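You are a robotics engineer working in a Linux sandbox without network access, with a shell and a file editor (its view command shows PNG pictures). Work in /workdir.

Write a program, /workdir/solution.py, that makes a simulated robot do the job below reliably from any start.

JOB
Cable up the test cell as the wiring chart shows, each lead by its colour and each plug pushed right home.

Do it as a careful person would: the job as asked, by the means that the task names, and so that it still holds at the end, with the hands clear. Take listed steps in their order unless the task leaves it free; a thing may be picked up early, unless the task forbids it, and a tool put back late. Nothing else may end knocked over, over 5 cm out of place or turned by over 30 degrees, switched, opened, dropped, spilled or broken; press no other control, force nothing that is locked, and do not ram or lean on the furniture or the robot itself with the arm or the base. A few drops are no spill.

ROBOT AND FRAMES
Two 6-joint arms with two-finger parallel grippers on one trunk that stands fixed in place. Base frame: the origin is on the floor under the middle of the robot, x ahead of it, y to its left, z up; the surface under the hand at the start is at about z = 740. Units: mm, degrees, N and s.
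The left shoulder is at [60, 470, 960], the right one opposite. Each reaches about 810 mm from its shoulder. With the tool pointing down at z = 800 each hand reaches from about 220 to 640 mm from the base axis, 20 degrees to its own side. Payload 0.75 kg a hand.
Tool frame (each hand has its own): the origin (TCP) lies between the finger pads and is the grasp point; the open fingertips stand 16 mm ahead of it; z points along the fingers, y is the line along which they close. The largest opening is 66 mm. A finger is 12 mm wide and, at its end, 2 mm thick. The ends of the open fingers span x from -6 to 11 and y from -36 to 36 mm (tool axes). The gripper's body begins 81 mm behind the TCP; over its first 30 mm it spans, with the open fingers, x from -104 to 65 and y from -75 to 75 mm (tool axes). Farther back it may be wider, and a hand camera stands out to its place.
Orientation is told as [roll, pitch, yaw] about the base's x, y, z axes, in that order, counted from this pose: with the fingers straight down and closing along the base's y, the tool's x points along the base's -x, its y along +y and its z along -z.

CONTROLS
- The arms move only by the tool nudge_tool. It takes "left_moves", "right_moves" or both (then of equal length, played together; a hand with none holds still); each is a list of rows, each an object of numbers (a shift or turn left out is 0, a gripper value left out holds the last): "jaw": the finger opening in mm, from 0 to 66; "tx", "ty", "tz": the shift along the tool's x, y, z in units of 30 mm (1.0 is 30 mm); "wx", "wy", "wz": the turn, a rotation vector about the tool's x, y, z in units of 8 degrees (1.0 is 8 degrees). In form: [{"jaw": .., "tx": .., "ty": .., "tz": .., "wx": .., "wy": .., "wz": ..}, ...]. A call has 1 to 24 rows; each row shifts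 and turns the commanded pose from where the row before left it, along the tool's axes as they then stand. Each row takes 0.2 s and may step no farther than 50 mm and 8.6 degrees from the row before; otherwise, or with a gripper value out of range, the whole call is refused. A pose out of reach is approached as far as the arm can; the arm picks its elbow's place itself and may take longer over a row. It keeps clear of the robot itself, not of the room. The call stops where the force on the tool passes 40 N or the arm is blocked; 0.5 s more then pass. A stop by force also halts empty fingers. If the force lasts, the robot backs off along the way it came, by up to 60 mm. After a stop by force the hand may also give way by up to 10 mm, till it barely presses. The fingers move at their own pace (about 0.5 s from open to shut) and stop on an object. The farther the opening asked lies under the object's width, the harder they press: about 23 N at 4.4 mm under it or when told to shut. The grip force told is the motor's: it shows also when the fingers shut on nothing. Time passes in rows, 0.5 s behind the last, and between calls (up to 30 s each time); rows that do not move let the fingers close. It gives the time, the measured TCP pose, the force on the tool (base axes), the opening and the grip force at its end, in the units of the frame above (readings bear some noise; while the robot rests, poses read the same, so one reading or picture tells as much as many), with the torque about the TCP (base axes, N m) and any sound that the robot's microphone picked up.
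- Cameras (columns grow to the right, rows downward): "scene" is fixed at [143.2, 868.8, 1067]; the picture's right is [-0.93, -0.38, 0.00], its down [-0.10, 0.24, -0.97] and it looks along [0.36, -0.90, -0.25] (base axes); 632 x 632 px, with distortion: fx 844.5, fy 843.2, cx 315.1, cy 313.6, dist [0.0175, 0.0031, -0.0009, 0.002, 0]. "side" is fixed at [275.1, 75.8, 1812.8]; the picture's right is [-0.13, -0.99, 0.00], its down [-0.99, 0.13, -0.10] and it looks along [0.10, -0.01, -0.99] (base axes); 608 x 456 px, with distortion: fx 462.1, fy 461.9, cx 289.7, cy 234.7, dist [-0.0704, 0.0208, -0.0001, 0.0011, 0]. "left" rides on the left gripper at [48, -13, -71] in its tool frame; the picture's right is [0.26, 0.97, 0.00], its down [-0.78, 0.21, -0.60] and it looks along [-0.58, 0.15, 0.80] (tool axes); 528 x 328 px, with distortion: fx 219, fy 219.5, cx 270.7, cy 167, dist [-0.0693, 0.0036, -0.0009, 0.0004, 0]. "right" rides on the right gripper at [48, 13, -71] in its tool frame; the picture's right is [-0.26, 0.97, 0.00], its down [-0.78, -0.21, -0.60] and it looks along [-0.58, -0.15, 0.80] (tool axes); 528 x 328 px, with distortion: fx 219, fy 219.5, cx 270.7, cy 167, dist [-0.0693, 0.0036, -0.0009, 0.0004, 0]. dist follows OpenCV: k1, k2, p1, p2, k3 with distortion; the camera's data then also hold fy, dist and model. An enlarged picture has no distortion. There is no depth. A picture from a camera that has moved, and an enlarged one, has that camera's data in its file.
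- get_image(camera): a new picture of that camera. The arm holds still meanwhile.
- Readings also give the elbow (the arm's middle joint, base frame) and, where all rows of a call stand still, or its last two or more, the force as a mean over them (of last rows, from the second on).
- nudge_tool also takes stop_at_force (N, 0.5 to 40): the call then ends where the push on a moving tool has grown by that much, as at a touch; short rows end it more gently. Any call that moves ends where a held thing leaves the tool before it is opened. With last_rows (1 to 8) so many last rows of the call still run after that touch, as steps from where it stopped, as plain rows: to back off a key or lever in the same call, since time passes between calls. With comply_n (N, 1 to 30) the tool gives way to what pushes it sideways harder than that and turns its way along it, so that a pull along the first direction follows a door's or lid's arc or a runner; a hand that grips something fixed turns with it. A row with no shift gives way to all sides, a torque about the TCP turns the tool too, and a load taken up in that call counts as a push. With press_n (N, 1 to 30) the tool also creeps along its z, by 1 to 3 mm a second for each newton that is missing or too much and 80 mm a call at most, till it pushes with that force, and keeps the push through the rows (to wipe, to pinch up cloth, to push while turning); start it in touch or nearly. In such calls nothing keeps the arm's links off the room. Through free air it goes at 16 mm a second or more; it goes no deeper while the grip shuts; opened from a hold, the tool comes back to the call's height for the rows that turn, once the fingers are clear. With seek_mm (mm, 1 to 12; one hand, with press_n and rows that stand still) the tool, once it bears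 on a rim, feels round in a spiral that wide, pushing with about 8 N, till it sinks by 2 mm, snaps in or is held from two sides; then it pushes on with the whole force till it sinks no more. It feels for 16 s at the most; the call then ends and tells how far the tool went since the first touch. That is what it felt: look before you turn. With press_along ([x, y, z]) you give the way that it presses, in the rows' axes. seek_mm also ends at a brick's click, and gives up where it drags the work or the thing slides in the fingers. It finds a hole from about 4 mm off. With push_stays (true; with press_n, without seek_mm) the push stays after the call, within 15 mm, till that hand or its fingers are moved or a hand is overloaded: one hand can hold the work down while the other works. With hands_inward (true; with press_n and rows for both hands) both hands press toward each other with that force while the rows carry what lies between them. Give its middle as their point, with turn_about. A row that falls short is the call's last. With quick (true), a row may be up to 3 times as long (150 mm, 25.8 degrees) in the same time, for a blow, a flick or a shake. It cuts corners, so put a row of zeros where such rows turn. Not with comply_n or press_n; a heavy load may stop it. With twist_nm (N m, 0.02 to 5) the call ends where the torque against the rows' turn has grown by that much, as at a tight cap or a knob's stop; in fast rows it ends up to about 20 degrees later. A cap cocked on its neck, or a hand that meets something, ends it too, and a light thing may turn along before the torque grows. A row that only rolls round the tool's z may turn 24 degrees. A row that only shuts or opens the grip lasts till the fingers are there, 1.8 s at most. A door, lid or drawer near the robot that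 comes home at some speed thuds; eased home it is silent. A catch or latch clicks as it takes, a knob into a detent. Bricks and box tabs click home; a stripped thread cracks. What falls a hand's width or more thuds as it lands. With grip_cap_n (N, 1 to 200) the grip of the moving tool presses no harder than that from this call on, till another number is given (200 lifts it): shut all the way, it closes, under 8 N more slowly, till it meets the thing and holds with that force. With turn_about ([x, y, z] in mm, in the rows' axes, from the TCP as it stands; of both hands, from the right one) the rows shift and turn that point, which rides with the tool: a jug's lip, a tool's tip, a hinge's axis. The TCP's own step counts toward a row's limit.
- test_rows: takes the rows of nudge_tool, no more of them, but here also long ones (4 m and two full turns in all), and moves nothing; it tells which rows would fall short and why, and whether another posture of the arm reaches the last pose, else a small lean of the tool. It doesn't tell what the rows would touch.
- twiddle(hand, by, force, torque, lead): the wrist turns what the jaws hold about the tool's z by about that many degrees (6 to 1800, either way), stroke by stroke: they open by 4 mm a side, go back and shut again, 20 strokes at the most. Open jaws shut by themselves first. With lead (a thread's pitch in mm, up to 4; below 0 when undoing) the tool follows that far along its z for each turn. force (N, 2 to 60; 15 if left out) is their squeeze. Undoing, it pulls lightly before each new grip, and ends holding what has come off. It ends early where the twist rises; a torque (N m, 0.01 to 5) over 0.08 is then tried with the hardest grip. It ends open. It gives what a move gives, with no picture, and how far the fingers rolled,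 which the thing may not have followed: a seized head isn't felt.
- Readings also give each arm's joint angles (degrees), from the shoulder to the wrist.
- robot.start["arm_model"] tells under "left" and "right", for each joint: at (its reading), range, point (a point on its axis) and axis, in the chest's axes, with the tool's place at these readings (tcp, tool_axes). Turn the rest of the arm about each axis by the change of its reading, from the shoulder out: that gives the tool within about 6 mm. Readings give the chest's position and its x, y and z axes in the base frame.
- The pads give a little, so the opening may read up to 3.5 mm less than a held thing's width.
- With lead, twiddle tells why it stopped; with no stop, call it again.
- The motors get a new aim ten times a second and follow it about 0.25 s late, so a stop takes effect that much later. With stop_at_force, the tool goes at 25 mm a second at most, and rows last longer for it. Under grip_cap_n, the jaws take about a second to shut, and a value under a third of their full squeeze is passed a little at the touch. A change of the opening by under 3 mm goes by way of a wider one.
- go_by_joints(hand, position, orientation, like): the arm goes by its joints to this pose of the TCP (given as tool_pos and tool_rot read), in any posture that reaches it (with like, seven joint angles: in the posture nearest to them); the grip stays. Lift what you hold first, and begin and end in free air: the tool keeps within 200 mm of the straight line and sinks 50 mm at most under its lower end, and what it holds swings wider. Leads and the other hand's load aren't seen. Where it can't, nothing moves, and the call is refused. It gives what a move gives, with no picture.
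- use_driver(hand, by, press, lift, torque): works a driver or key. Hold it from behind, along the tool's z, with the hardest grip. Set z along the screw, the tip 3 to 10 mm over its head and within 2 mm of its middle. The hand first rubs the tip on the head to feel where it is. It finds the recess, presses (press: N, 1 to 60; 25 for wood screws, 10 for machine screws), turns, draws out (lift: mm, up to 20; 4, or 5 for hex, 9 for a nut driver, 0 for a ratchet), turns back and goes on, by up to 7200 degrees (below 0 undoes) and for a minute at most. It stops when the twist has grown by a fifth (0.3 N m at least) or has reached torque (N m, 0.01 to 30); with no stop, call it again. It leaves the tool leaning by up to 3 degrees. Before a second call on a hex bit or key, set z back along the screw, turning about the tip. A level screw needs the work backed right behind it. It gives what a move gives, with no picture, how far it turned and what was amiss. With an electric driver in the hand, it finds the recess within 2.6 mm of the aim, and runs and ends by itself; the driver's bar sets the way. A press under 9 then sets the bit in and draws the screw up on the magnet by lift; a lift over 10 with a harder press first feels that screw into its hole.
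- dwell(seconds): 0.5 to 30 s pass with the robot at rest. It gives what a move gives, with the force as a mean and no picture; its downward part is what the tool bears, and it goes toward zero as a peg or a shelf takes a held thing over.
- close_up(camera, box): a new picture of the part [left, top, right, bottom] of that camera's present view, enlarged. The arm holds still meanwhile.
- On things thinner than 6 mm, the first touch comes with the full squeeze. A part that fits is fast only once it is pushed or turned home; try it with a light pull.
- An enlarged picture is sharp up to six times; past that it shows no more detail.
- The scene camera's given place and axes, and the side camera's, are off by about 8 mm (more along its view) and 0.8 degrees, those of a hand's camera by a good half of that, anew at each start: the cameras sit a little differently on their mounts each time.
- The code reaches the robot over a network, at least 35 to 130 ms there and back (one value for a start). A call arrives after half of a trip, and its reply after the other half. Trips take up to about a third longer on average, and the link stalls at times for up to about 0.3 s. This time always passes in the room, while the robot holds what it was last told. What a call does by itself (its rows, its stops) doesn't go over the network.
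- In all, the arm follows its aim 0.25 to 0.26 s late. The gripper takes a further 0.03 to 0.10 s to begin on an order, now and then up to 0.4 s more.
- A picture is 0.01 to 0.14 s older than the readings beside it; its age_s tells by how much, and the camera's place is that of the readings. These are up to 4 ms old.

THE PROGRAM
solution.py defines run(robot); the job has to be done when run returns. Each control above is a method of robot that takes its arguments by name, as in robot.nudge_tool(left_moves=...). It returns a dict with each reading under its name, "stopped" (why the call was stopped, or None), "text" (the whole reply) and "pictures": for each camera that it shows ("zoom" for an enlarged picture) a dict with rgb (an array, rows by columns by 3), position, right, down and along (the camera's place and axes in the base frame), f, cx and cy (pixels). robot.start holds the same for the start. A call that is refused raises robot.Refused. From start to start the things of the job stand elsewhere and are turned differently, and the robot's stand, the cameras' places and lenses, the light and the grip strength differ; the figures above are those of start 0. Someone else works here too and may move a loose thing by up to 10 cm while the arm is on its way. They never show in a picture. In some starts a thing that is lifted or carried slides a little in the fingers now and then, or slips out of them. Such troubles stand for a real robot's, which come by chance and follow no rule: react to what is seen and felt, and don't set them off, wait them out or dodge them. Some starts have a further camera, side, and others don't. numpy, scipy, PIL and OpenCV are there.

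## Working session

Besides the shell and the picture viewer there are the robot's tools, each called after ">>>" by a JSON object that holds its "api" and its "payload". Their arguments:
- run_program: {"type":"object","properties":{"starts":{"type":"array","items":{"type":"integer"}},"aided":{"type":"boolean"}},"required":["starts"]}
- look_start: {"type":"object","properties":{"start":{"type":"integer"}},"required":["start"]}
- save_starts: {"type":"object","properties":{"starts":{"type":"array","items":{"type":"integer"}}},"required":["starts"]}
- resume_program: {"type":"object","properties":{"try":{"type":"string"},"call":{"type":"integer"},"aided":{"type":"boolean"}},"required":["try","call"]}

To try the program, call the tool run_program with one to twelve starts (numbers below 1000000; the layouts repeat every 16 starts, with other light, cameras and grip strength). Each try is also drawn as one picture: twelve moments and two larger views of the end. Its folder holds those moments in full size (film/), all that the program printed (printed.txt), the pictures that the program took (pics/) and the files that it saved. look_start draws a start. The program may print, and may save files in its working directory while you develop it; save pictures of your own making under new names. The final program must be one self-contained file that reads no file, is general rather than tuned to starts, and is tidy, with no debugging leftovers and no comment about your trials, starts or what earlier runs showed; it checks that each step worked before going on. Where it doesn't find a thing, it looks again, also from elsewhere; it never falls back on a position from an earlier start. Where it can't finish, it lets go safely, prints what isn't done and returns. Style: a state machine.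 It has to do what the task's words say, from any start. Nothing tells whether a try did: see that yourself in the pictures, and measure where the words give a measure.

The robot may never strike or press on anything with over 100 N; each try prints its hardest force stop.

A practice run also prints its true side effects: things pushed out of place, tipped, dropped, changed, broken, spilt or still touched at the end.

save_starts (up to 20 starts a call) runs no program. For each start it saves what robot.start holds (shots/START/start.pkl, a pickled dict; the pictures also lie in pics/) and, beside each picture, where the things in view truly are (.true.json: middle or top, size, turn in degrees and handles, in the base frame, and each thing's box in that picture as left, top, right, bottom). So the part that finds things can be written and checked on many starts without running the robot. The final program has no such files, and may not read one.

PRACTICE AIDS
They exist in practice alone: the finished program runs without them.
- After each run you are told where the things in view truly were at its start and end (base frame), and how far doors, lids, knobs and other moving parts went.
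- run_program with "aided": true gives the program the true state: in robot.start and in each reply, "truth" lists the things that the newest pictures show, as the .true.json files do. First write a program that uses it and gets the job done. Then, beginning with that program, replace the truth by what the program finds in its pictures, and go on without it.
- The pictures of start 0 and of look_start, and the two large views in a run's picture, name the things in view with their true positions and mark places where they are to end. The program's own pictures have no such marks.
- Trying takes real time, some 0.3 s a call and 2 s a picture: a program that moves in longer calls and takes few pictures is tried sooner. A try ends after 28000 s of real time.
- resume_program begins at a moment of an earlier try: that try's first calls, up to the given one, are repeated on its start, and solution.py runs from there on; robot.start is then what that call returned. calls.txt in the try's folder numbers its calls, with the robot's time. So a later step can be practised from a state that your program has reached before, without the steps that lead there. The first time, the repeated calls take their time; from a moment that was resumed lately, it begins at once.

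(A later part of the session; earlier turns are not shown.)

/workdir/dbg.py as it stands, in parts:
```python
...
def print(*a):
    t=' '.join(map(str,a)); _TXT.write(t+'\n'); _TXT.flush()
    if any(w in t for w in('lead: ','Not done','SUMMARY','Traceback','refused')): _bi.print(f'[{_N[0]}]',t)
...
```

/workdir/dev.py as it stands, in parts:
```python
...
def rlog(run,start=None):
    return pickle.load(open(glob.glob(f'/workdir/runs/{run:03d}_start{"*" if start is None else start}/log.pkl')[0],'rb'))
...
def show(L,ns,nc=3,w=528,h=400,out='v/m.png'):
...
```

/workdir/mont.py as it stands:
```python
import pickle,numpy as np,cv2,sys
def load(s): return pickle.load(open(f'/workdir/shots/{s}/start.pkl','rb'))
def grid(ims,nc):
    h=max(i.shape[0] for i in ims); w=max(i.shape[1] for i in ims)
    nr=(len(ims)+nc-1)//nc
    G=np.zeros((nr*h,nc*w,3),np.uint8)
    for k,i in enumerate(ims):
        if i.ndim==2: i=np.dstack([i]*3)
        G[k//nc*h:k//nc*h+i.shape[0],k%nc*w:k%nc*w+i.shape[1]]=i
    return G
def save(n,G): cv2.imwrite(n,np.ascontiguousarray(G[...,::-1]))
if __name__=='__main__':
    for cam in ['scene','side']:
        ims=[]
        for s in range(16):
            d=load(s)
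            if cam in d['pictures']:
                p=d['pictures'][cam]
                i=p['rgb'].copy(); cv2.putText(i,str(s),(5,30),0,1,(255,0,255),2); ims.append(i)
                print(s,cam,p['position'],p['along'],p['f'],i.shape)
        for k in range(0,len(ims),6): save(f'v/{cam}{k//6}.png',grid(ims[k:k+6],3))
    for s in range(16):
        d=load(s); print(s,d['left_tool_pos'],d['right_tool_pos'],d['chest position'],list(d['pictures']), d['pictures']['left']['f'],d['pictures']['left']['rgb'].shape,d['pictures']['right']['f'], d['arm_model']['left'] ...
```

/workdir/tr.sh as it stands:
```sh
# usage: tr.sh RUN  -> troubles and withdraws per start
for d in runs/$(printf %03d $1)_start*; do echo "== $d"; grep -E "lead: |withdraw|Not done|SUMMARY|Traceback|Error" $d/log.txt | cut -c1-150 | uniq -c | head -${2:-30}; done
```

>>> {"api": "run_program", "payload": {"starts": [22,24,25,26,27,28,29,30,31,33,35,34]}}

```text
start 22: the program ran to its end; ended at 519 s after 381 calls; force stops 0; side effects: none; picture: runs/028_start22/film.png
truly, at the start (base frame, mm): red lead middle [333.0, 312.0, 744.0]; red plug middle [444.0, 398.0, 747.0], turned -71.0 degrees; red plug middle [473.0, 314.0, 747.0], turned -71.0 degrees; green lead middle [331.0, 200.0, 744.0]; green plug middle [461.0, 153.0, 747.0], turned -127.0 degrees; green plug middle [408.0, 79.0, 747.0], turned -128.0 degrees; white lead middle [328.0, -82.0, 743.0]; white plug middle [461.0, -127.0, 746.0], turned -127.0 degrees; white plug middle [406.0, -199.0, 746.0], turned -127.0 degrees; yellow lead middle [278.0, -260.0, 743.0]; yellow plug middle [419.0, -266.0, 746.0], turned -111.0 degrees; yellow plug middle [386.0, -350.0, 746.0], turned -111.0 degrees
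truly, at the end (base frame, mm): red lead middle [425.0, 190.0, 755.0]; red plug middle [566.0, 326.0, 780.0], turned -98.0 degrees; red plug middle [522.0, 25.0, 779.0], turned -99.0 degrees; green lead middle [409.0, 154.0, 755.0]; green plug middle [547.0, 198.0, 780.0], turned -98.0 degrees; green plug middle [530.0, 79.0, 780.0], turned -98.0 degrees; white lead middle [370.0, -120.0, 755.0]; white plug middle [506.0, -89.0, 780.0], turned -98.0 degrees; white plug middle [490.0, -203.0, 780.0], turned -98.0 degrees; yellow lead middle [378.0, -189.0, 760.0]; yellow plug middle [514.0, -35.0, 780.0], turned -98.0 degrees; yellow plug middle [465.0, -378.0, 780.0], turned -98.0 degrees
[381] SUMMARY home 8 picks 8 pushes 8 calls 381 real 864 cpu 36

start 24: the program ran to its end; ended at 529 s after 400 calls; force stops 0; side effects: none; picture: runs/028_start24/film.png
truly, at the start (base frame, mm): red lead middle [325.0, 325.0, 743.0]; red plug middle [453.0, 381.0, 747.0], turned -85.0 degrees; red plug middle [461.0, 291.0, 747.0], turned -85.0 degrees; green lead middle [307.0, 79.0, 745.0]; green plug middle [443.0, 109.0, 747.0], turned -95.0 degrees; green plug middle [435.0, 20.0, 747.0], turned -98.0 degrees; white lead middle [315.0, -45.0, 743.0]; white plug middle [455.0, -45.0, 746.0], turned -108.0 degrees; white plug middle [427.0, -130.0, 746.0], turned -108.0 degrees; yellow lead middle [276.0, -299.0, 743.0]; yellow plug middle [378.0, -203.0, 746.0], turned -66.0 degrees; yellow plug middle [416.0, -285.0, 746.0], turned -66.0 degrees
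truly, at the end (base frame, mm): red lead middle [420.0, 186.0, 757.0]; red plug middle [566.0, 326.0, 780.0], turned -98.0 degrees; red plug middle [522.0, 25.0, 780.0], turned -98.0 degrees; green lead middle [424.0, 179.0, 757.0]; green plug middle [547.0, 198.0, 780.0], turned -98.0 degrees; green plug middle [530.0, 79.0, 780.0], turned -98.0 degrees; white lead middle [368.0, -145.0, 755.0]; white plug middle [506.0, -89.0, 780.0], turned -98.0 degrees; white plug middle [490.0, -203.0, 780.0], turned -98.0 degrees; yellow lead middle [378.0, -189.0, 758.0]; yellow plug middle [514.0, -35.0, 780.0], turned -97.0 degrees; yellow plug middle [465.0, -378.0, 780.0], turned -98.0 degrees
[400] SUMMARY home 8 picks 8 pushes 9 calls 400 real 861 cpu 32

start 25: the program ran to its end; ended at 495 s after 371 calls; force stops 0; side effects: none; picture: runs/028_start25/film.png
truly, at the start (base frame, mm): red lead middle [378.0, 314.0, 743.0]; red plug middle [471.0, 401.0, 747.0], turned -66.0 degrees; red plug middle [526.0, 339.0, 747.0], turned -66.0 degrees; green lead middle [314.0, 139.0, 743.0]; green plug middle [445.0, 169.0, 747.0], turned -97.0 degrees; green plug middle [444.0, 79.0, 747.0], turned -98.0 degrees; white lead middle [333.0, -135.0, 744.0]; white plug middle [439.0, -49.0, 746.0], turned -66.0 degrees; white plug middle [477.0, -131.0, 746.0], turned -67.0 degrees; yellow lead middle [265.0, -277.0, 743.0]; yellow plug middle [395.0, -232.0, 747.0], turned -96.0 degrees; yellow plug middle [399.0, -332.0, 746.0], turned -92.0 degrees
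truly, at the end (base frame, mm): red lead middle [424.0, 191.0, 758.0]; red plug middle [565.0, 326.0, 780.0], turned -98.0 degrees; red plug middle [522.0, 25.0, 780.0], turned -98.0 degrees; green lead middle [411.0, 153.0, 755.0]; green plug middle [547.0, 197.0, 780.0], turned -98.0 degrees; green plug middle [530.0, 79.0, 780.0], turned -98.0 degrees; white lead middle [368.0, -120.0, 755.0]; white plug middle [505.0, -89.0, 779.0], turned -97.0 degrees; white plug middle [489.0, -203.0, 780.0], turned -98.0 degrees; yellow lead middle [378.0, -194.0, 756.0]; yellow plug middle [514.0, -35.0, 780.0], turned -97.0 degrees; yellow plug middle [464.0, -378.0, 780.0], turned -99.0 degrees
[371] SUMMARY home 8 picks 8 pushes 8 calls 371 real 798 cpu 35

start 26: the program ran to its end; ended at 517 s after 377 calls; force stops 0; side effects: none; picture: runs/028_start26/film.png
truly, at the start (base frame, mm): red lead middle [344.0, 344.0, 743.0]; red plug middle [476.0, 392.0, 747.0], turned -89.0 degrees; red plug middle [477.0, 302.0, 747.0], turned -89.0 degrees; green lead middle [337.0, 124.0, 743.0]; green plug middle [465.0, 183.0, 747.0], turned -84.0 degrees; green plug middle [474.0, 93.0, 747.0], turned -84.0 degrees; white lead middle [276.0, -1.0, 744.0]; white plug middle [413.0, -33.0, 746.0], turned -123.0 degrees; white plug middle [365.0, -109.0, 746.0], turned -123.0 degrees; yellow lead middle [271.0, -349.0, 743.0]; yellow plug middle [381.0, -261.0, 746.0], turned -70.0 degrees; yellow plug middle [411.0, -346.0, 746.0], turned -70.0 degrees
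truly, at the end (base frame, mm): red lead middle [424.0, 191.0, 758.0]; red plug middle [565.0, 327.0, 780.0], turned -98.0 degrees; red plug middle [522.0, 25.0, 779.0], turned -99.0 degrees; green lead middle [410.0, 150.0, 755.0]; green plug middle [547.0, 198.0, 780.0], turned -98.0 degrees; green plug middle [530.0, 79.0, 780.0], turned -98.0 degrees; white lead middle [371.0, -121.0, 755.0]; white plug middle [506.0, -89.0, 780.0], turned -98.0 degrees; white plug middle [490.0, -203.0, 780.0], turned -98.0 degrees; yellow lead middle [378.0, -189.0, 759.0]; yellow plug middle [514.0, -35.0, 780.0], turned -98.0 degrees; yellow plug middle [465.0, -378.0, 780.0], turned -98.0 degrees
[377] SUMMARY home 8 picks 8 pushes 8 calls 377 real 785 cpu 34

start 27: the program ran to its end; ended at 558 s after 391 calls; force stops 0; side effects: none; picture: runs/028_start27/film.png
truly, at the start (base frame, mm): red lead middle [350.0, 305.0, 743.0]; red plug middle [480.0, 357.0, 747.0], turned -87.0 degrees; red plug middle [485.0, 267.0, 747.0], turned -87.0 degrees; green lead middle [337.0, 92.0, 743.0]; green plug middle [436.0, 191.0, 747.0], turned -64.0 degrees; green plug middle [476.0, 110.0, 747.0], turned -64.0 degrees; white lead middle [287.0, -168.0, 743.0]; white plug middle [387.0, -70.0, 746.0], turned -65.0 degrees; white plug middle [425.0, -151.0, 746.0], turned -65.0 degrees; yellow lead middle [287.0, -258.0, 745.0]; yellow plug middle [424.0, -284.0, 746.0], turned -122.0 degrees; yellow plug middle [380.0, -364.0, 746.0], turned -119.0 degrees
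truly, at the end (base frame, mm): red lead middle [424.0, 191.0, 758.0]; red plug middle [566.0, 326.0, 780.0], turned -98.0 degrees; red plug middle [522.0, 25.0, 780.0], turned -99.0 degrees; green lead middle [409.0, 146.0, 755.0]; green plug middle [547.0, 198.0, 780.0], turned -98.0 degrees; green plug middle [530.0, 79.0, 780.0], turned -98.0 degrees; white lead middle [370.0, -121.0, 755.0]; white plug middle [506.0, -90.0, 780.0], turned -97.0 degrees; white plug middle [490.0, -203.0, 780.0], turned -98.0 degrees; yellow lead middle [378.0, -188.0, 759.0]; yellow plug middle [514.0, -35.0, 780.0], turned -98.0 degrees; yellow plug middle [465.0, -378.0, 780.0], turned -98.0 degrees
[391] SUMMARY home 8 picks 8 pushes 8 calls 391 real 853 cpu 34

start 28: the program ran to its end; ended at 560 s after 402 calls; force stops 0; side effects: none; picture: runs/028_start28/film.png
truly, at the start (base frame, mm): red lead middle [300.0, 381.0, 743.0]; red plug middle [425.0, 316.0, 747.0], turned -136.0 degrees; red plug middle [360.0, 254.0, 747.0], turned -136.0 degrees; green lead middle [315.0, 101.0, 743.0]; green plug middle [441.0, 160.0, 747.0], turned -84.0 degrees; green plug middle [452.0, 71.0, 747.0], turned -84.0 degrees; white lead middle [331.0, -89.0, 743.0]; white plug middle [467.0, -56.0, 746.0], turned -95.0 degrees; white plug middle [459.0, -146.0, 746.0], turned -95.0 degrees; yellow lead middle [273.0, -262.0, 743.0]; yellow plug middle [407.0, -221.0, 746.0], turned -92.0 degrees; yellow plug middle [404.0, -311.0, 746.0], turned -92.0 degrees
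truly, at the end (base frame, mm): red lead middle [420.0, 186.0, 757.0]; red plug middle [565.0, 326.0, 780.0], turned -98.0 degrees; red plug middle [522.0, 24.0, 780.0], turned -98.0 degrees; green lead middle [423.0, 179.0, 757.0]; green plug middle [546.0, 198.0, 780.0], turned -98.0 degrees; green plug middle [530.0, 79.0, 780.0], turned -98.0 degrees; white lead middle [371.0, -118.0, 755.0]; white plug middle [506.0, -89.0, 780.0], turned -98.0 degrees; white plug middle [489.0, -203.0, 780.0], turned -98.0 degrees; yellow lead middle [378.0, -188.0, 759.0]; yellow plug middle [514.0, -35.0, 780.0], turned -98.0 degrees; yellow plug middle [465.0, -378.0, 780.0], turned -98.0 degrees
[402] SUMMARY home 8 picks 8 pushes 9 calls 402 real 842 cpu 41

start 29: the program ran to its end; ended at 594 s after 451 calls; force stops 0; side effects: none; picture: runs/028_start29/film.png
truly, at the start (base frame, mm): red lead middle [315.0, 361.0, 743.0]; red plug middle [452.0, 333.0, 747.0], turned -120.0 degrees; red plug middle [406.0, 255.0, 747.0], turned -120.0 degrees; green lead middle [374.0, 116.0, 743.0]; green plug middle [511.0, 145.0, 747.0], turned -97.0 degrees; green plug middle [500.0, 55.0, 747.0], turned -97.0 degrees; white lead middle [334.0, -111.0, 743.0]; white plug middle [471.0, -136.0, 746.0], turned -119.0 degrees; white plug middle [428.0, -215.0, 746.0], turned -119.0 degrees; yellow lead middle [273.0, -307.0, 743.0]; yellow plug middle [407.0, -266.0, 746.0], turned -91.0 degrees; yellow plug middle [404.0, -356.0, 746.0], turned -91.0 degrees
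truly, at the end (base frame, mm): red lead middle [420.0, 187.0, 757.0]; red plug middle [566.0, 326.0, 780.0], turned -98.0 degrees; red plug middle [522.0, 25.0, 780.0], turned -99.0 degrees; green lead middle [424.0, 180.0, 756.0]; green plug middle [547.0, 198.0, 780.0], turned -98.0 degrees; green plug middle [529.0, 79.0, 780.0], turned -98.0 degrees; white lead middle [370.0, -122.0, 754.0]; white plug middle [506.0, -89.0, 780.0], turned -98.0 degrees; white plug middle [489.0, -203.0, 779.0], turned -98.0 degrees; yellow lead middle [378.0, -188.0, 759.0]; yellow plug middle [514.0, -35.0, 780.0], turned -98.0 degrees; yellow plug middle [465.0, -378.0, 780.0], turned -98.0 degrees
[451] SUMMARY home 8 picks 8 pushes 12 calls 451 real 932 cpu 39

start 30: the program ran to its end; ended at 549 s after 398 calls; force stops 0; side effects: none; picture: runs/028_start30/film.png
truly, at the start (base frame, mm): red lead middle [390.0, 404.0, 743.0]; red plug middle [523.0, 359.0, 747.0], turned -127.0 degrees; red plug middle [468.0, 288.0, 747.0], turned -127.0 degrees; green lead middle [323.0, 175.0, 743.0]; green plug middle [447.0, 112.0, 747.0], turned -136.0 degrees; green plug middle [383.0, 49.0, 747.0], turned -136.0 degrees; white lead middle [315.0, -142.0, 743.0]; white plug middle [454.0, -125.0, 746.0], turned -102.0 degrees; white plug middle [436.0, -213.0, 746.0], turned -102.0 degrees; yellow lead middle [263.0, -332.0, 743.0]; yellow plug middle [400.0, -304.0, 746.0], turned -97.0 degrees; yellow plug middle [389.0, -393.0, 746.0], turned -97.0 degrees
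truly, at the end (base frame, mm): red lead middle [421.0, 188.0, 757.0]; red plug middle [566.0, 326.0, 780.0], turned -98.0 degrees; red plug middle [522.0, 25.0, 780.0], turned -98.0 degrees; green lead middle [423.0, 170.0, 756.0]; green plug middle [547.0, 198.0, 780.0], turned -98.0 degrees; green plug middle [530.0, 79.0, 780.0], turned -98.0 degrees; white lead middle [371.0, -122.0, 755.0]; white plug middle [506.0, -89.0, 780.0], turned -98.0 degrees; white plug middle [490.0, -203.0, 780.0], turned -98.0 degrees; yellow lead middle [378.0, -188.0, 759.0]; yellow plug middle [514.0, -35.0, 780.0], turned -98.0 degrees; yellow plug middle [464.0, -378.0, 780.0], turned -98.0 degrees
[398] SUMMARY home 8 picks 8 pushes 9 calls 398 real 853 cpu 36

start 31: the program ran to its end; ended at 526 s after 374 calls; force stops 0; side effects: none; picture: runs/028_start31/film.png
truly, at the start (base frame, mm): red lead middle [344.0, 269.0, 744.0]; red plug middle [486.0, 280.0, 747.0], turned -102.0 degrees; red plug middle [463.0, 193.0, 747.0], turned -108.0 degrees; green lead middle [374.0, 110.0, 743.0]; green plug middle [510.0, 147.0, 747.0], turned -97.0 degrees; green plug middle [502.0, 57.0, 747.0], turned -95.0 degrees; white lead middle [342.0, -69.0, 743.0]; white plug middle [455.0, 13.0, 746.0], turned -73.0 degrees; white plug middle [482.0, -73.0, 746.0], turned -73.0 degrees; yellow lead middle [269.0, -237.0, 743.0]; yellow plug middle [409.0, -254.0, 746.0], turned -116.0 degrees; yellow plug middle [370.0, -336.0, 746.0], turned -116.0 degrees
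truly, at the end (base frame, mm): red lead middle [420.0, 187.0, 757.0]; red plug middle [566.0, 326.0, 780.0], turned -98.0 degrees; red plug middle [521.0, 25.0, 780.0], turned -99.0 degrees; green lead middle [426.0, 184.0, 756.0]; green plug middle [547.0, 197.0, 780.0], turned -97.0 degrees; green plug middle [530.0, 79.0, 780.0], turned -99.0 degrees; white lead middle [369.0, -124.0, 755.0]; white plug middle [505.0, -89.0, 780.0], turned -98.0 degrees; white plug middle [490.0, -203.0, 780.0], turned -98.0 degrees; yellow lead middle [377.0, -193.0, 759.0]; yellow plug middle [514.0, -35.0, 780.0], turned -98.0 degrees; yellow plug middle [465.0, -378.0, 780.0], turned -98.0 degrees
[374] SUMMARY home 8 picks 8 pushes 8 calls 374 real 813 cpu 38

start 33: the program ran to its end; ended at 531 s after 381 calls; force stops 0; side effects: none; picture: runs/028_start33/film.png
truly, at the start (base frame, mm): red lead middle [270.0, 399.0, 739.0]; red plug middle [395.0, 338.0, 747.0], turned -134.0 degrees; red plug middle [334.0, 275.0, 747.0], turned -134.0 degrees; green lead middle [328.0, 25.0, 743.0]; green plug middle [459.0, 75.0, 747.0], turned -88.0 degrees; green plug middle [463.0, -15.0, 747.0], turned -88.0 degrees; white lead middle [296.0, -151.0, 744.0]; white plug middle [428.0, -119.0, 746.0], turned -89.0 degrees; white plug middle [428.0, -208.0, 746.0], turned -96.0 degrees; yellow lead middle [293.0, -209.0, 743.0]; yellow plug middle [427.0, -171.0, 746.0], turned -90.0 degrees; yellow plug middle [427.0, -261.0, 746.0], turned -91.0 degrees
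truly, at the end (base frame, mm): red lead middle [420.0, 186.0, 757.0]; red plug middle [565.0, 326.0, 780.0], turned -98.0 degrees; red plug middle [523.0, 25.0, 780.0], turned -98.0 degrees; green lead middle [424.0, 181.0, 756.0]; green plug middle [547.0, 198.0, 780.0], turned -98.0 degrees; green plug middle [530.0, 79.0, 780.0], turned -97.0 degrees; white lead middle [368.0, -124.0, 755.0]; white plug middle [505.0, -90.0, 780.0], turned -97.0 degrees; white plug middle [490.0, -203.0, 780.0], turned -98.0 degrees; yellow lead middle [379.0, -193.0, 756.0]; yellow plug middle [514.0, -35.0, 780.0], turned -97.0 degrees; yellow plug middle [465.0, -378.0, 780.0], turned -99.0 degrees
[381] SUMMARY home 8 picks 8 pushes 8 calls 381 real 837 cpu 36

start 35: the program ran to its end; ended at 558 s after 399 calls; force stops 0; side effects: none; picture: runs/028_start35/film.png
truly, at the start (base frame, mm): red lead middle [343.0, 380.0, 743.0]; red plug middle [479.0, 345.0, 747.0], turned -123.0 degrees; red plug middle [430.0, 270.0, 747.0], turned -123.0 degrees; green lead middle [322.0, 156.0, 743.0]; green plug middle [455.0, 199.0, 747.0], turned -91.0 degrees; green plug middle [454.0, 109.0, 747.0], turned -91.0 degrees; white lead middle [256.0, -60.0, 743.0]; white plug middle [373.0, 18.0, 746.0], turned -75.0 degrees; white plug middle [396.0, -69.0, 746.0], turned -75.0 degrees; yellow lead middle [271.0, -342.0, 743.0]; yellow plug middle [378.0, -251.0, 746.0], turned -68.0 degrees; yellow plug middle [411.0, -334.0, 746.0], turned -68.0 degrees
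truly, at the end (base frame, mm): red lead middle [424.0, 191.0, 758.0]; red plug middle [566.0, 326.0, 780.0], turned -98.0 degrees; red plug middle [522.0, 25.0, 780.0], turned -99.0 degrees; green lead middle [408.0, 148.0, 755.0]; green plug middle [546.0, 197.0, 780.0], turned -97.0 degrees; green plug middle [529.0, 79.0, 780.0], turned -98.0 degrees; white lead middle [367.0, -135.0, 755.0]; white plug middle [506.0, -89.0, 780.0], turned -98.0 degrees; white plug middle [489.0, -203.0, 780.0], turned -98.0 degrees; yellow lead middle [377.0, -193.0, 759.0]; yellow plug middle [514.0, -35.0, 779.0], turned -97.0 degrees; yellow plug middle [465.0, -378.0, 780.0], turned -99.0 degrees
[399] SUMMARY home 8 picks 8 pushes 9 calls 399 real 864 cpu 38

start 34: the program ran to its end; ended at 859 s after 595 calls; force stops 1, the hardest at 40 N; side effects: none; picture: runs/028_start34/film.png
truly, at the start (base frame, mm): red lead middle [362.0, 233.0, 743.0]; red plug middle [465.0, 329.0, 747.0], turned -66.0 degrees; red plug middle [502.0, 247.0, 747.0], turned -66.0 degrees; green lead middle [315.0, 130.0, 745.0]; green plug middle [454.0, 146.0, 748.0], turned -100.0 degrees; green plug middle [438.0, 62.0, 748.0], turned -100.0 degrees; white lead middle [320.0, 13.0, 744.0]; white plug middle [457.0, -16.0, 746.0], turned -120.0 degrees; white plug middle [412.0, -94.0, 746.0], turned -120.0 degrees; yellow lead middle [298.0, -165.0, 743.0]; yellow plug middle [439.0, -171.0, 746.0], turned -111.0 degrees; yellow plug middle [407.0, -255.0, 746.0], turned -111.0 degrees
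truly, at the end (base frame, mm): red lead middle [425.0, 197.0, 754.0]; red plug middle [565.0, 326.0, 780.0], turned -97.0 degrees; red plug middle [522.0, 25.0, 779.0], turned -98.0 degrees; green lead middle [438.0, 102.0, 764.0]; green plug middle [530.0, 78.0, 780.0], turned -96.0 degrees; green plug middle [546.0, 198.0, 780.0], turned -99.0 degrees; white lead middle [391.0, -262.0, 765.0]; white plug middle [490.0, -203.0, 780.0], turned -98.0 degrees; white plug middle [471.0, -324.0, 751.0], turned -32.0 degrees; yellow lead middle [392.0, -169.0, 756.0]; yellow plug middle [513.0, -35.0, 780.0], turned -97.0 degrees; yellow plug middle [465.0, -378.0, 780.0], turned -98.0 degrees
[205] green lead: the plug is not where it was seen
[251] green lead: the plug is not where it was seen
[296] green lead: the fingers shut to 3 mm, not on the plug alone
[332] green lead: the fingers shut to 2 mm, not on the plug alone
[349] green lead: the lead is held back
[443] yellow lead: the plug is not right home
[488] white lead: the plug is not right home
[540] white lead: the plug is not right home
[556] white lead: no loose plug is to be seen
[572] white lead: no loose plug is to be seen
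[588] white lead: no loose plug is to be seen
[595] Not done: the white lead is not home in socket USB of the controller.
[595] SUMMARY home 7 picks 24 pushes 10 calls 595 real 1508 cpu 67
```

```bash
cd /workdir; sh tr.sh 28 40 | grep -v SUMMARY; grep -E "^\[[0-9]+\] (approach|check|find|put_down)|lead:|stopped" runs/028_start34/log.txt | cut -c1-90 | tr '\n' ';' | cut -c1-5000; cat > t4.py <<'E'
from dev import *
L=rlog(28,34)
ns=[n for n in sorted(L['pics']) if (200<=n) and L['pics'][n][3] in('find','approach')]
print(ns)
E
python3 t4.py
```

```text
== runs/028_start22
== runs/028_start24
      1 [132] withdraw yellow  t=169.2
== runs/028_start25
== runs/028_start26
== runs/028_start27
== runs/028_start28
      1 [131] withdraw yellow  t=179.9
== runs/028_start29
      1 [163] withdraw yellow  t=213.6
      1 [181] withdraw yellow  t=234.4
      1 [312] withdraw red  t=416.0
      1 [328] withdraw red  t=436.3
== runs/028_start30
      1 [199] withdraw yellow  t=277.5
== runs/028_start31
== runs/028_start33
== runs/028_start34
      2 green lead: the plug is not where it was seen
      1 green lead: the fingers shut to 3 mm, not on the plug alone
      1 green lead: the fingers shut to 2 mm, not on the plug alone
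      1 green lead: the lead is held back
      1 yellow lead: the plug is not right home
      2 white lead: the plug is not right home
      3 white lead: no loose plug is to be seen
      1 Not done: the white lead is not home in socket USB of the controller.
== runs/028_start35
      1 [159] withdraw red  t=219.4
[23] find green  t=29.0;[26] find red  t=33.9;[52] find white  t=65.4;[54] find yellow  t=69.0;[56] approach yellow ('network switch', '2') t=71.1;[90] find yellow  t=117.1;[92] approach white ('cell camera', 'USB') t=120.7;[126] find white  t=167.2;[128] approach white ('controller', 'USB') t=170.6;[166] approach yellow ('controller', 'LAN') t=221.9;[203] approach green ('controller', 'ENABLE') t=37.4;green lead: the plug is not where it was seen;[205] find green  t=280.1;[213] approach red ('controller', 'STOP') t=292.0;[247] find red  t=341.4;[249] approach green ('enabling switch', 'ENABLE') t=345.6;green lead: the plug is not where it was seen;[251] find green  t=349.5;[255] approach red ('stop station', 'STOP') t=355.2;[288] approach green ('enabling switch', 'ENABLE') t=402.3;green lead: the fingers shut to 3 mm, not on the plug alone;[297] find green  t=417.1;[318] approach green ('enabling switch', 'ENABLE') t=452.8;green lead: the fingers shut to 2 mm, not on the plug alone;[333] find green  t=477.0;[336] approach green ('controller', 'ENABLE') t=481.8;   [348] {} F [-3.8  5.6  1. ] gap 11.8 ['heard: pop', 'stopped in row 13 (left hand): the;green lead: the lead is held back;[349] put_down green  t=505.8;[352] find green  t=513.6;[355] approach green ('controller', 'ENABLE') t=518.4;[391] find green  t=568.3;[393] approach green ('enabling switch', 'ENABLE') t=571.1;[426] check red ('controller', 'STOP') t=619.8;[429] check green ('controller', 'ENABLE')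 t=622.4;[432] check green ('enabling switch', 'ENABLE') t=624.6;[435] check red ('stop station', 'STOP') t=627.1;[440] check yellow ('network switch', '2') t=275.9;yellow lead: the plug is not right home;[443] find yellow  t=636.9;[447] approach yellow ('network switch', '2') t=643.4;[482] check yellow ('network switch', '2') t=693.0;[485] check white ('cell camera', 'USB') t=694.1;white lead: the plug is not right home;[488] find white  t=697.0;[490] approach white ('cell camera', 'USB') t=700.2;[534] check white ('cell camera', 'USB') t=760.3;[537] check white ('controller', 'USB') t=761.5;white lead: the plug is not right home;[540] find white  t=764.0;white lead: no loose plug is to be seen;[556] find white  t=790.8;white lead: no loose plug is to be seen;[572] find white  t=818.8;white lead: no loose plug is to be seen;[588] check yellow ('controller', 'LAN') t=846.7;
[205, 207, 209, 211, 213, 215, 249, 251, 253, 255, 257, 290, 300, 302, 304, 306, 308, 310, 312, 314, 316, 318, 320, 336, 338, 355, 357, 393, 395, 445, 447, 449, 490, 492, 542, 544, 546, 548, 550, 552, 554, 556, 558, 560, 562, 564, 566, 568, 570, 572, 574, 576, 578, 580, 582, 584, 586, 588]
```

View /workdir/runs/028_start34/film.png

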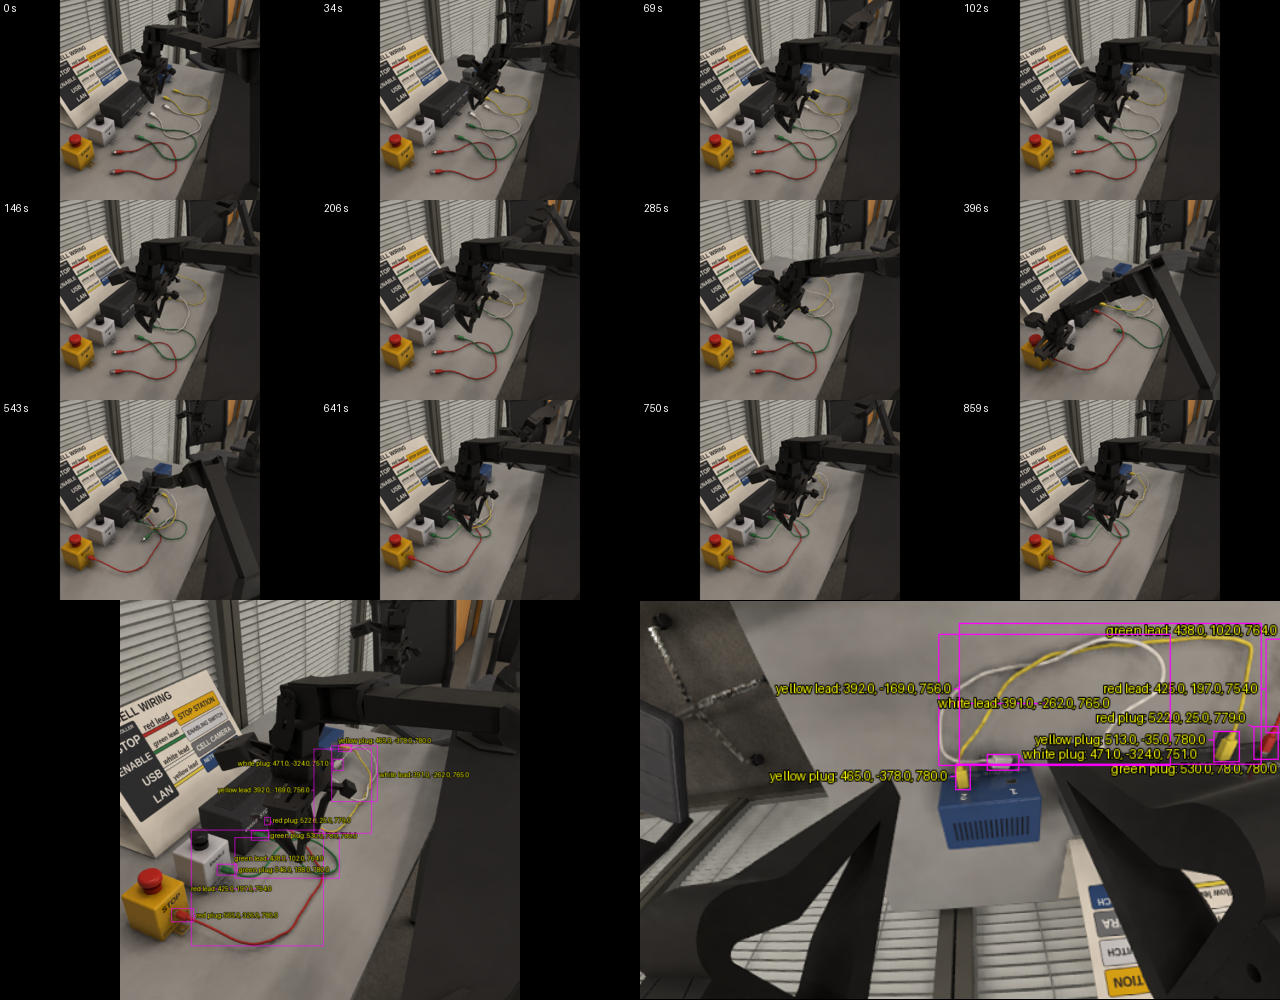

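```bash
cd /workdir; cat > t4.py <<'E'
from dev import *
L=rlog(28,34)
print([n for n in sorted(L['pics']) if 288<n<360])
show(L,[128,130,168,209,255,257,290,292,295,302,320,322,325,330,336,338,340,343,355,542],4,500,340)
E
python3 t4.py; awk '/^\[336\] approach/,/^\[355\]/' runs/028_start34/log.txt | cut -c1-250
```

```text
[290, 292, 295, 300, 302, 304, 306, 308, 310, 312, 314, 316, 318, 320, 322, 325, 327, 329, 331, 336, 338, 340, 343, 345, 355, 357]
[336] approach green ('controller', 'ENABLE') t=481.8
   grip Grip(tilt=29, swivel=0, lean=0, height=4.5)
   [338] sightings [([-54.0, -84.0], -30, 0.88)]
   [338] plug 0.99 [456.45 -78.27 747.91  24.     4.16 -38.2 ] in hand [ 31.84  -2.39 -63.48  21.73   9.78 -10.7 ] 
   grip Grip(tilt=29, swivel=0, lean=0, height=7.0)
[338] grasp green  t=485.1
   [339] step to [440. -66. 791.] miss [-0.42  0.75  0.34  0.43  0.16  0.23] F [-9.9 14.7  2. ] 20.0
   [340] sightings [([-53.0, -85.0], -29, 1.03), ([-105.0, -62.0], 161, 0.79)]
   [340] plug 0.92 [457.88 -79.4  747.13  23.18   3.17 -38.6 ] in hand [  5.89  -0.42 -24.89  20.48   2.74  -1.39] 
   [341] step to [442. -67. 778.] miss [ 0.37 -0.38 -0.96  0.32  0.01  0.13] F [-8.7 14.1  3. ] 20.0
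   [342] adv to [442. -67. 766.] miss [ 1.45 -1.51  4.99 -0.18  0.11  0.13] F [-5.8  7.4  2.5] 20.0
   [343] sightings [([-49.0, -80.0], -19, 0.96), ([-102.0, -62.0], 161, 0.75)]
   [343] plug 0.81 [457.02 -78.98 747.86  23.12   3.68 -38.68] in hand [-2.46  0.22 -4.45 20.61  3.75 -0.79] 
   [344] step to [441. -67. 767.] miss [ 0.77  0.11  0.92 -0.23  0.02  0.24] F [ 11.5 -17.8  -5.7] 20.0
   [345] sightings [([-48.0, -81.0], -19, 0.95)]
   [345] plug 0.78 [456.73 -78.91 747.91  23.6    3.93 -38.44] in hand [-0.73 -0.73 -0.87 20.98  4.21 -0.66] 
   [346] jaw 0 11.8 F [ 2.7 -3.1 -0.5]
[346] carry green  t=499.4
   [347] step to [423. -64. 820.] miss [ 0.71  2.72 -4.57  0.67  0.11  0.22] F [ 10.3 -15.2  -6.5] 11.8
   [348] {} F [-3.8  5.6  1. ] gap 11.8 ['heard: pop', 'stopped in row 13 (left hand): the force on the tool passed its limit at 40 N (the readings are from after the stop); the commanded pose is now the measured one'] 
   [349] step to [444.  94. 820.] miss [-23.88 -75.24  10.89  -1.47   1.78 -12.29] F [  8.5 -14.   -5.7] 11.8
green lead: the lead is held back
[349] put_down green  t=505.8
   [350] {} F [ 5.1 -7.1 -5.4] gap 11.8 ['heard: pop'] 
   [350] step to [440.  86. 808.] miss [-1.96  0.9   2.16  0.06  0.13 -0.32] F [ 5.1 -7.1 -5.4] 11.8
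   [351] step to [440.  86. 766.] miss [-1.95  1.59  1.48 -0.21  0.09 -0.01] F [-3.3  4.9  4.4] 11.8
[351] let_go green  t=512.2
   [352] jaw 28.7 29.0 F [-3.2  5.1  4.3]
[352] choose green  t=513.6
[352] find green  t=513.6
   [355] sightings [([-82.0, -2.0], -40, 1.23), ([-106.0, 120.0], 50, 1.22)]
[355] choose green  t=518.4Traceback (most recent call last):
  File "/workdir/t4.py", line 4, in <module>
    show(L,[128,130,168,209,255,257,290,292,295,302,320,322,325,330,336,338,340,343,355,542],4,500,340)
    ~~~~^^^^^^^^^^^^^^^^^^^^^^^^^^^^^^^^^^^^^^^^^^^^^^^^^^^^^^^^^^^^^^^^^^^^^^^^^^^^^^^^^^^^^^^^^^^^^^^
  File "/workdir/dev.py", line 33, in show
    p=lpic(L,n); im=cv2.resize(p.rgb,None,fx=2,fy=2,interpolation=cv2.INTER_CUBIC); t=f'{n} {L["pics"][n][3]}'
  File "/workdir/dev.py", line 22, in lpic
    j,K,T,_=L['pics'][n]; rgb=cv2.imdecode(j,1)
            ~~~~~~~~~^^^
KeyError: 130
```

```bash
cd /workdir; cat > t4.py <<'E'
from dev import *
L=rlog(28,34)
ns=[128,209,255,257,290,292,295,302,320,322,325,331,336,338,340,345,355,357,445,542]
show(L,[n for n in ns if n in L['pics']],4,500,340)
E
python3 t4.py
```

```text
(no output)
```

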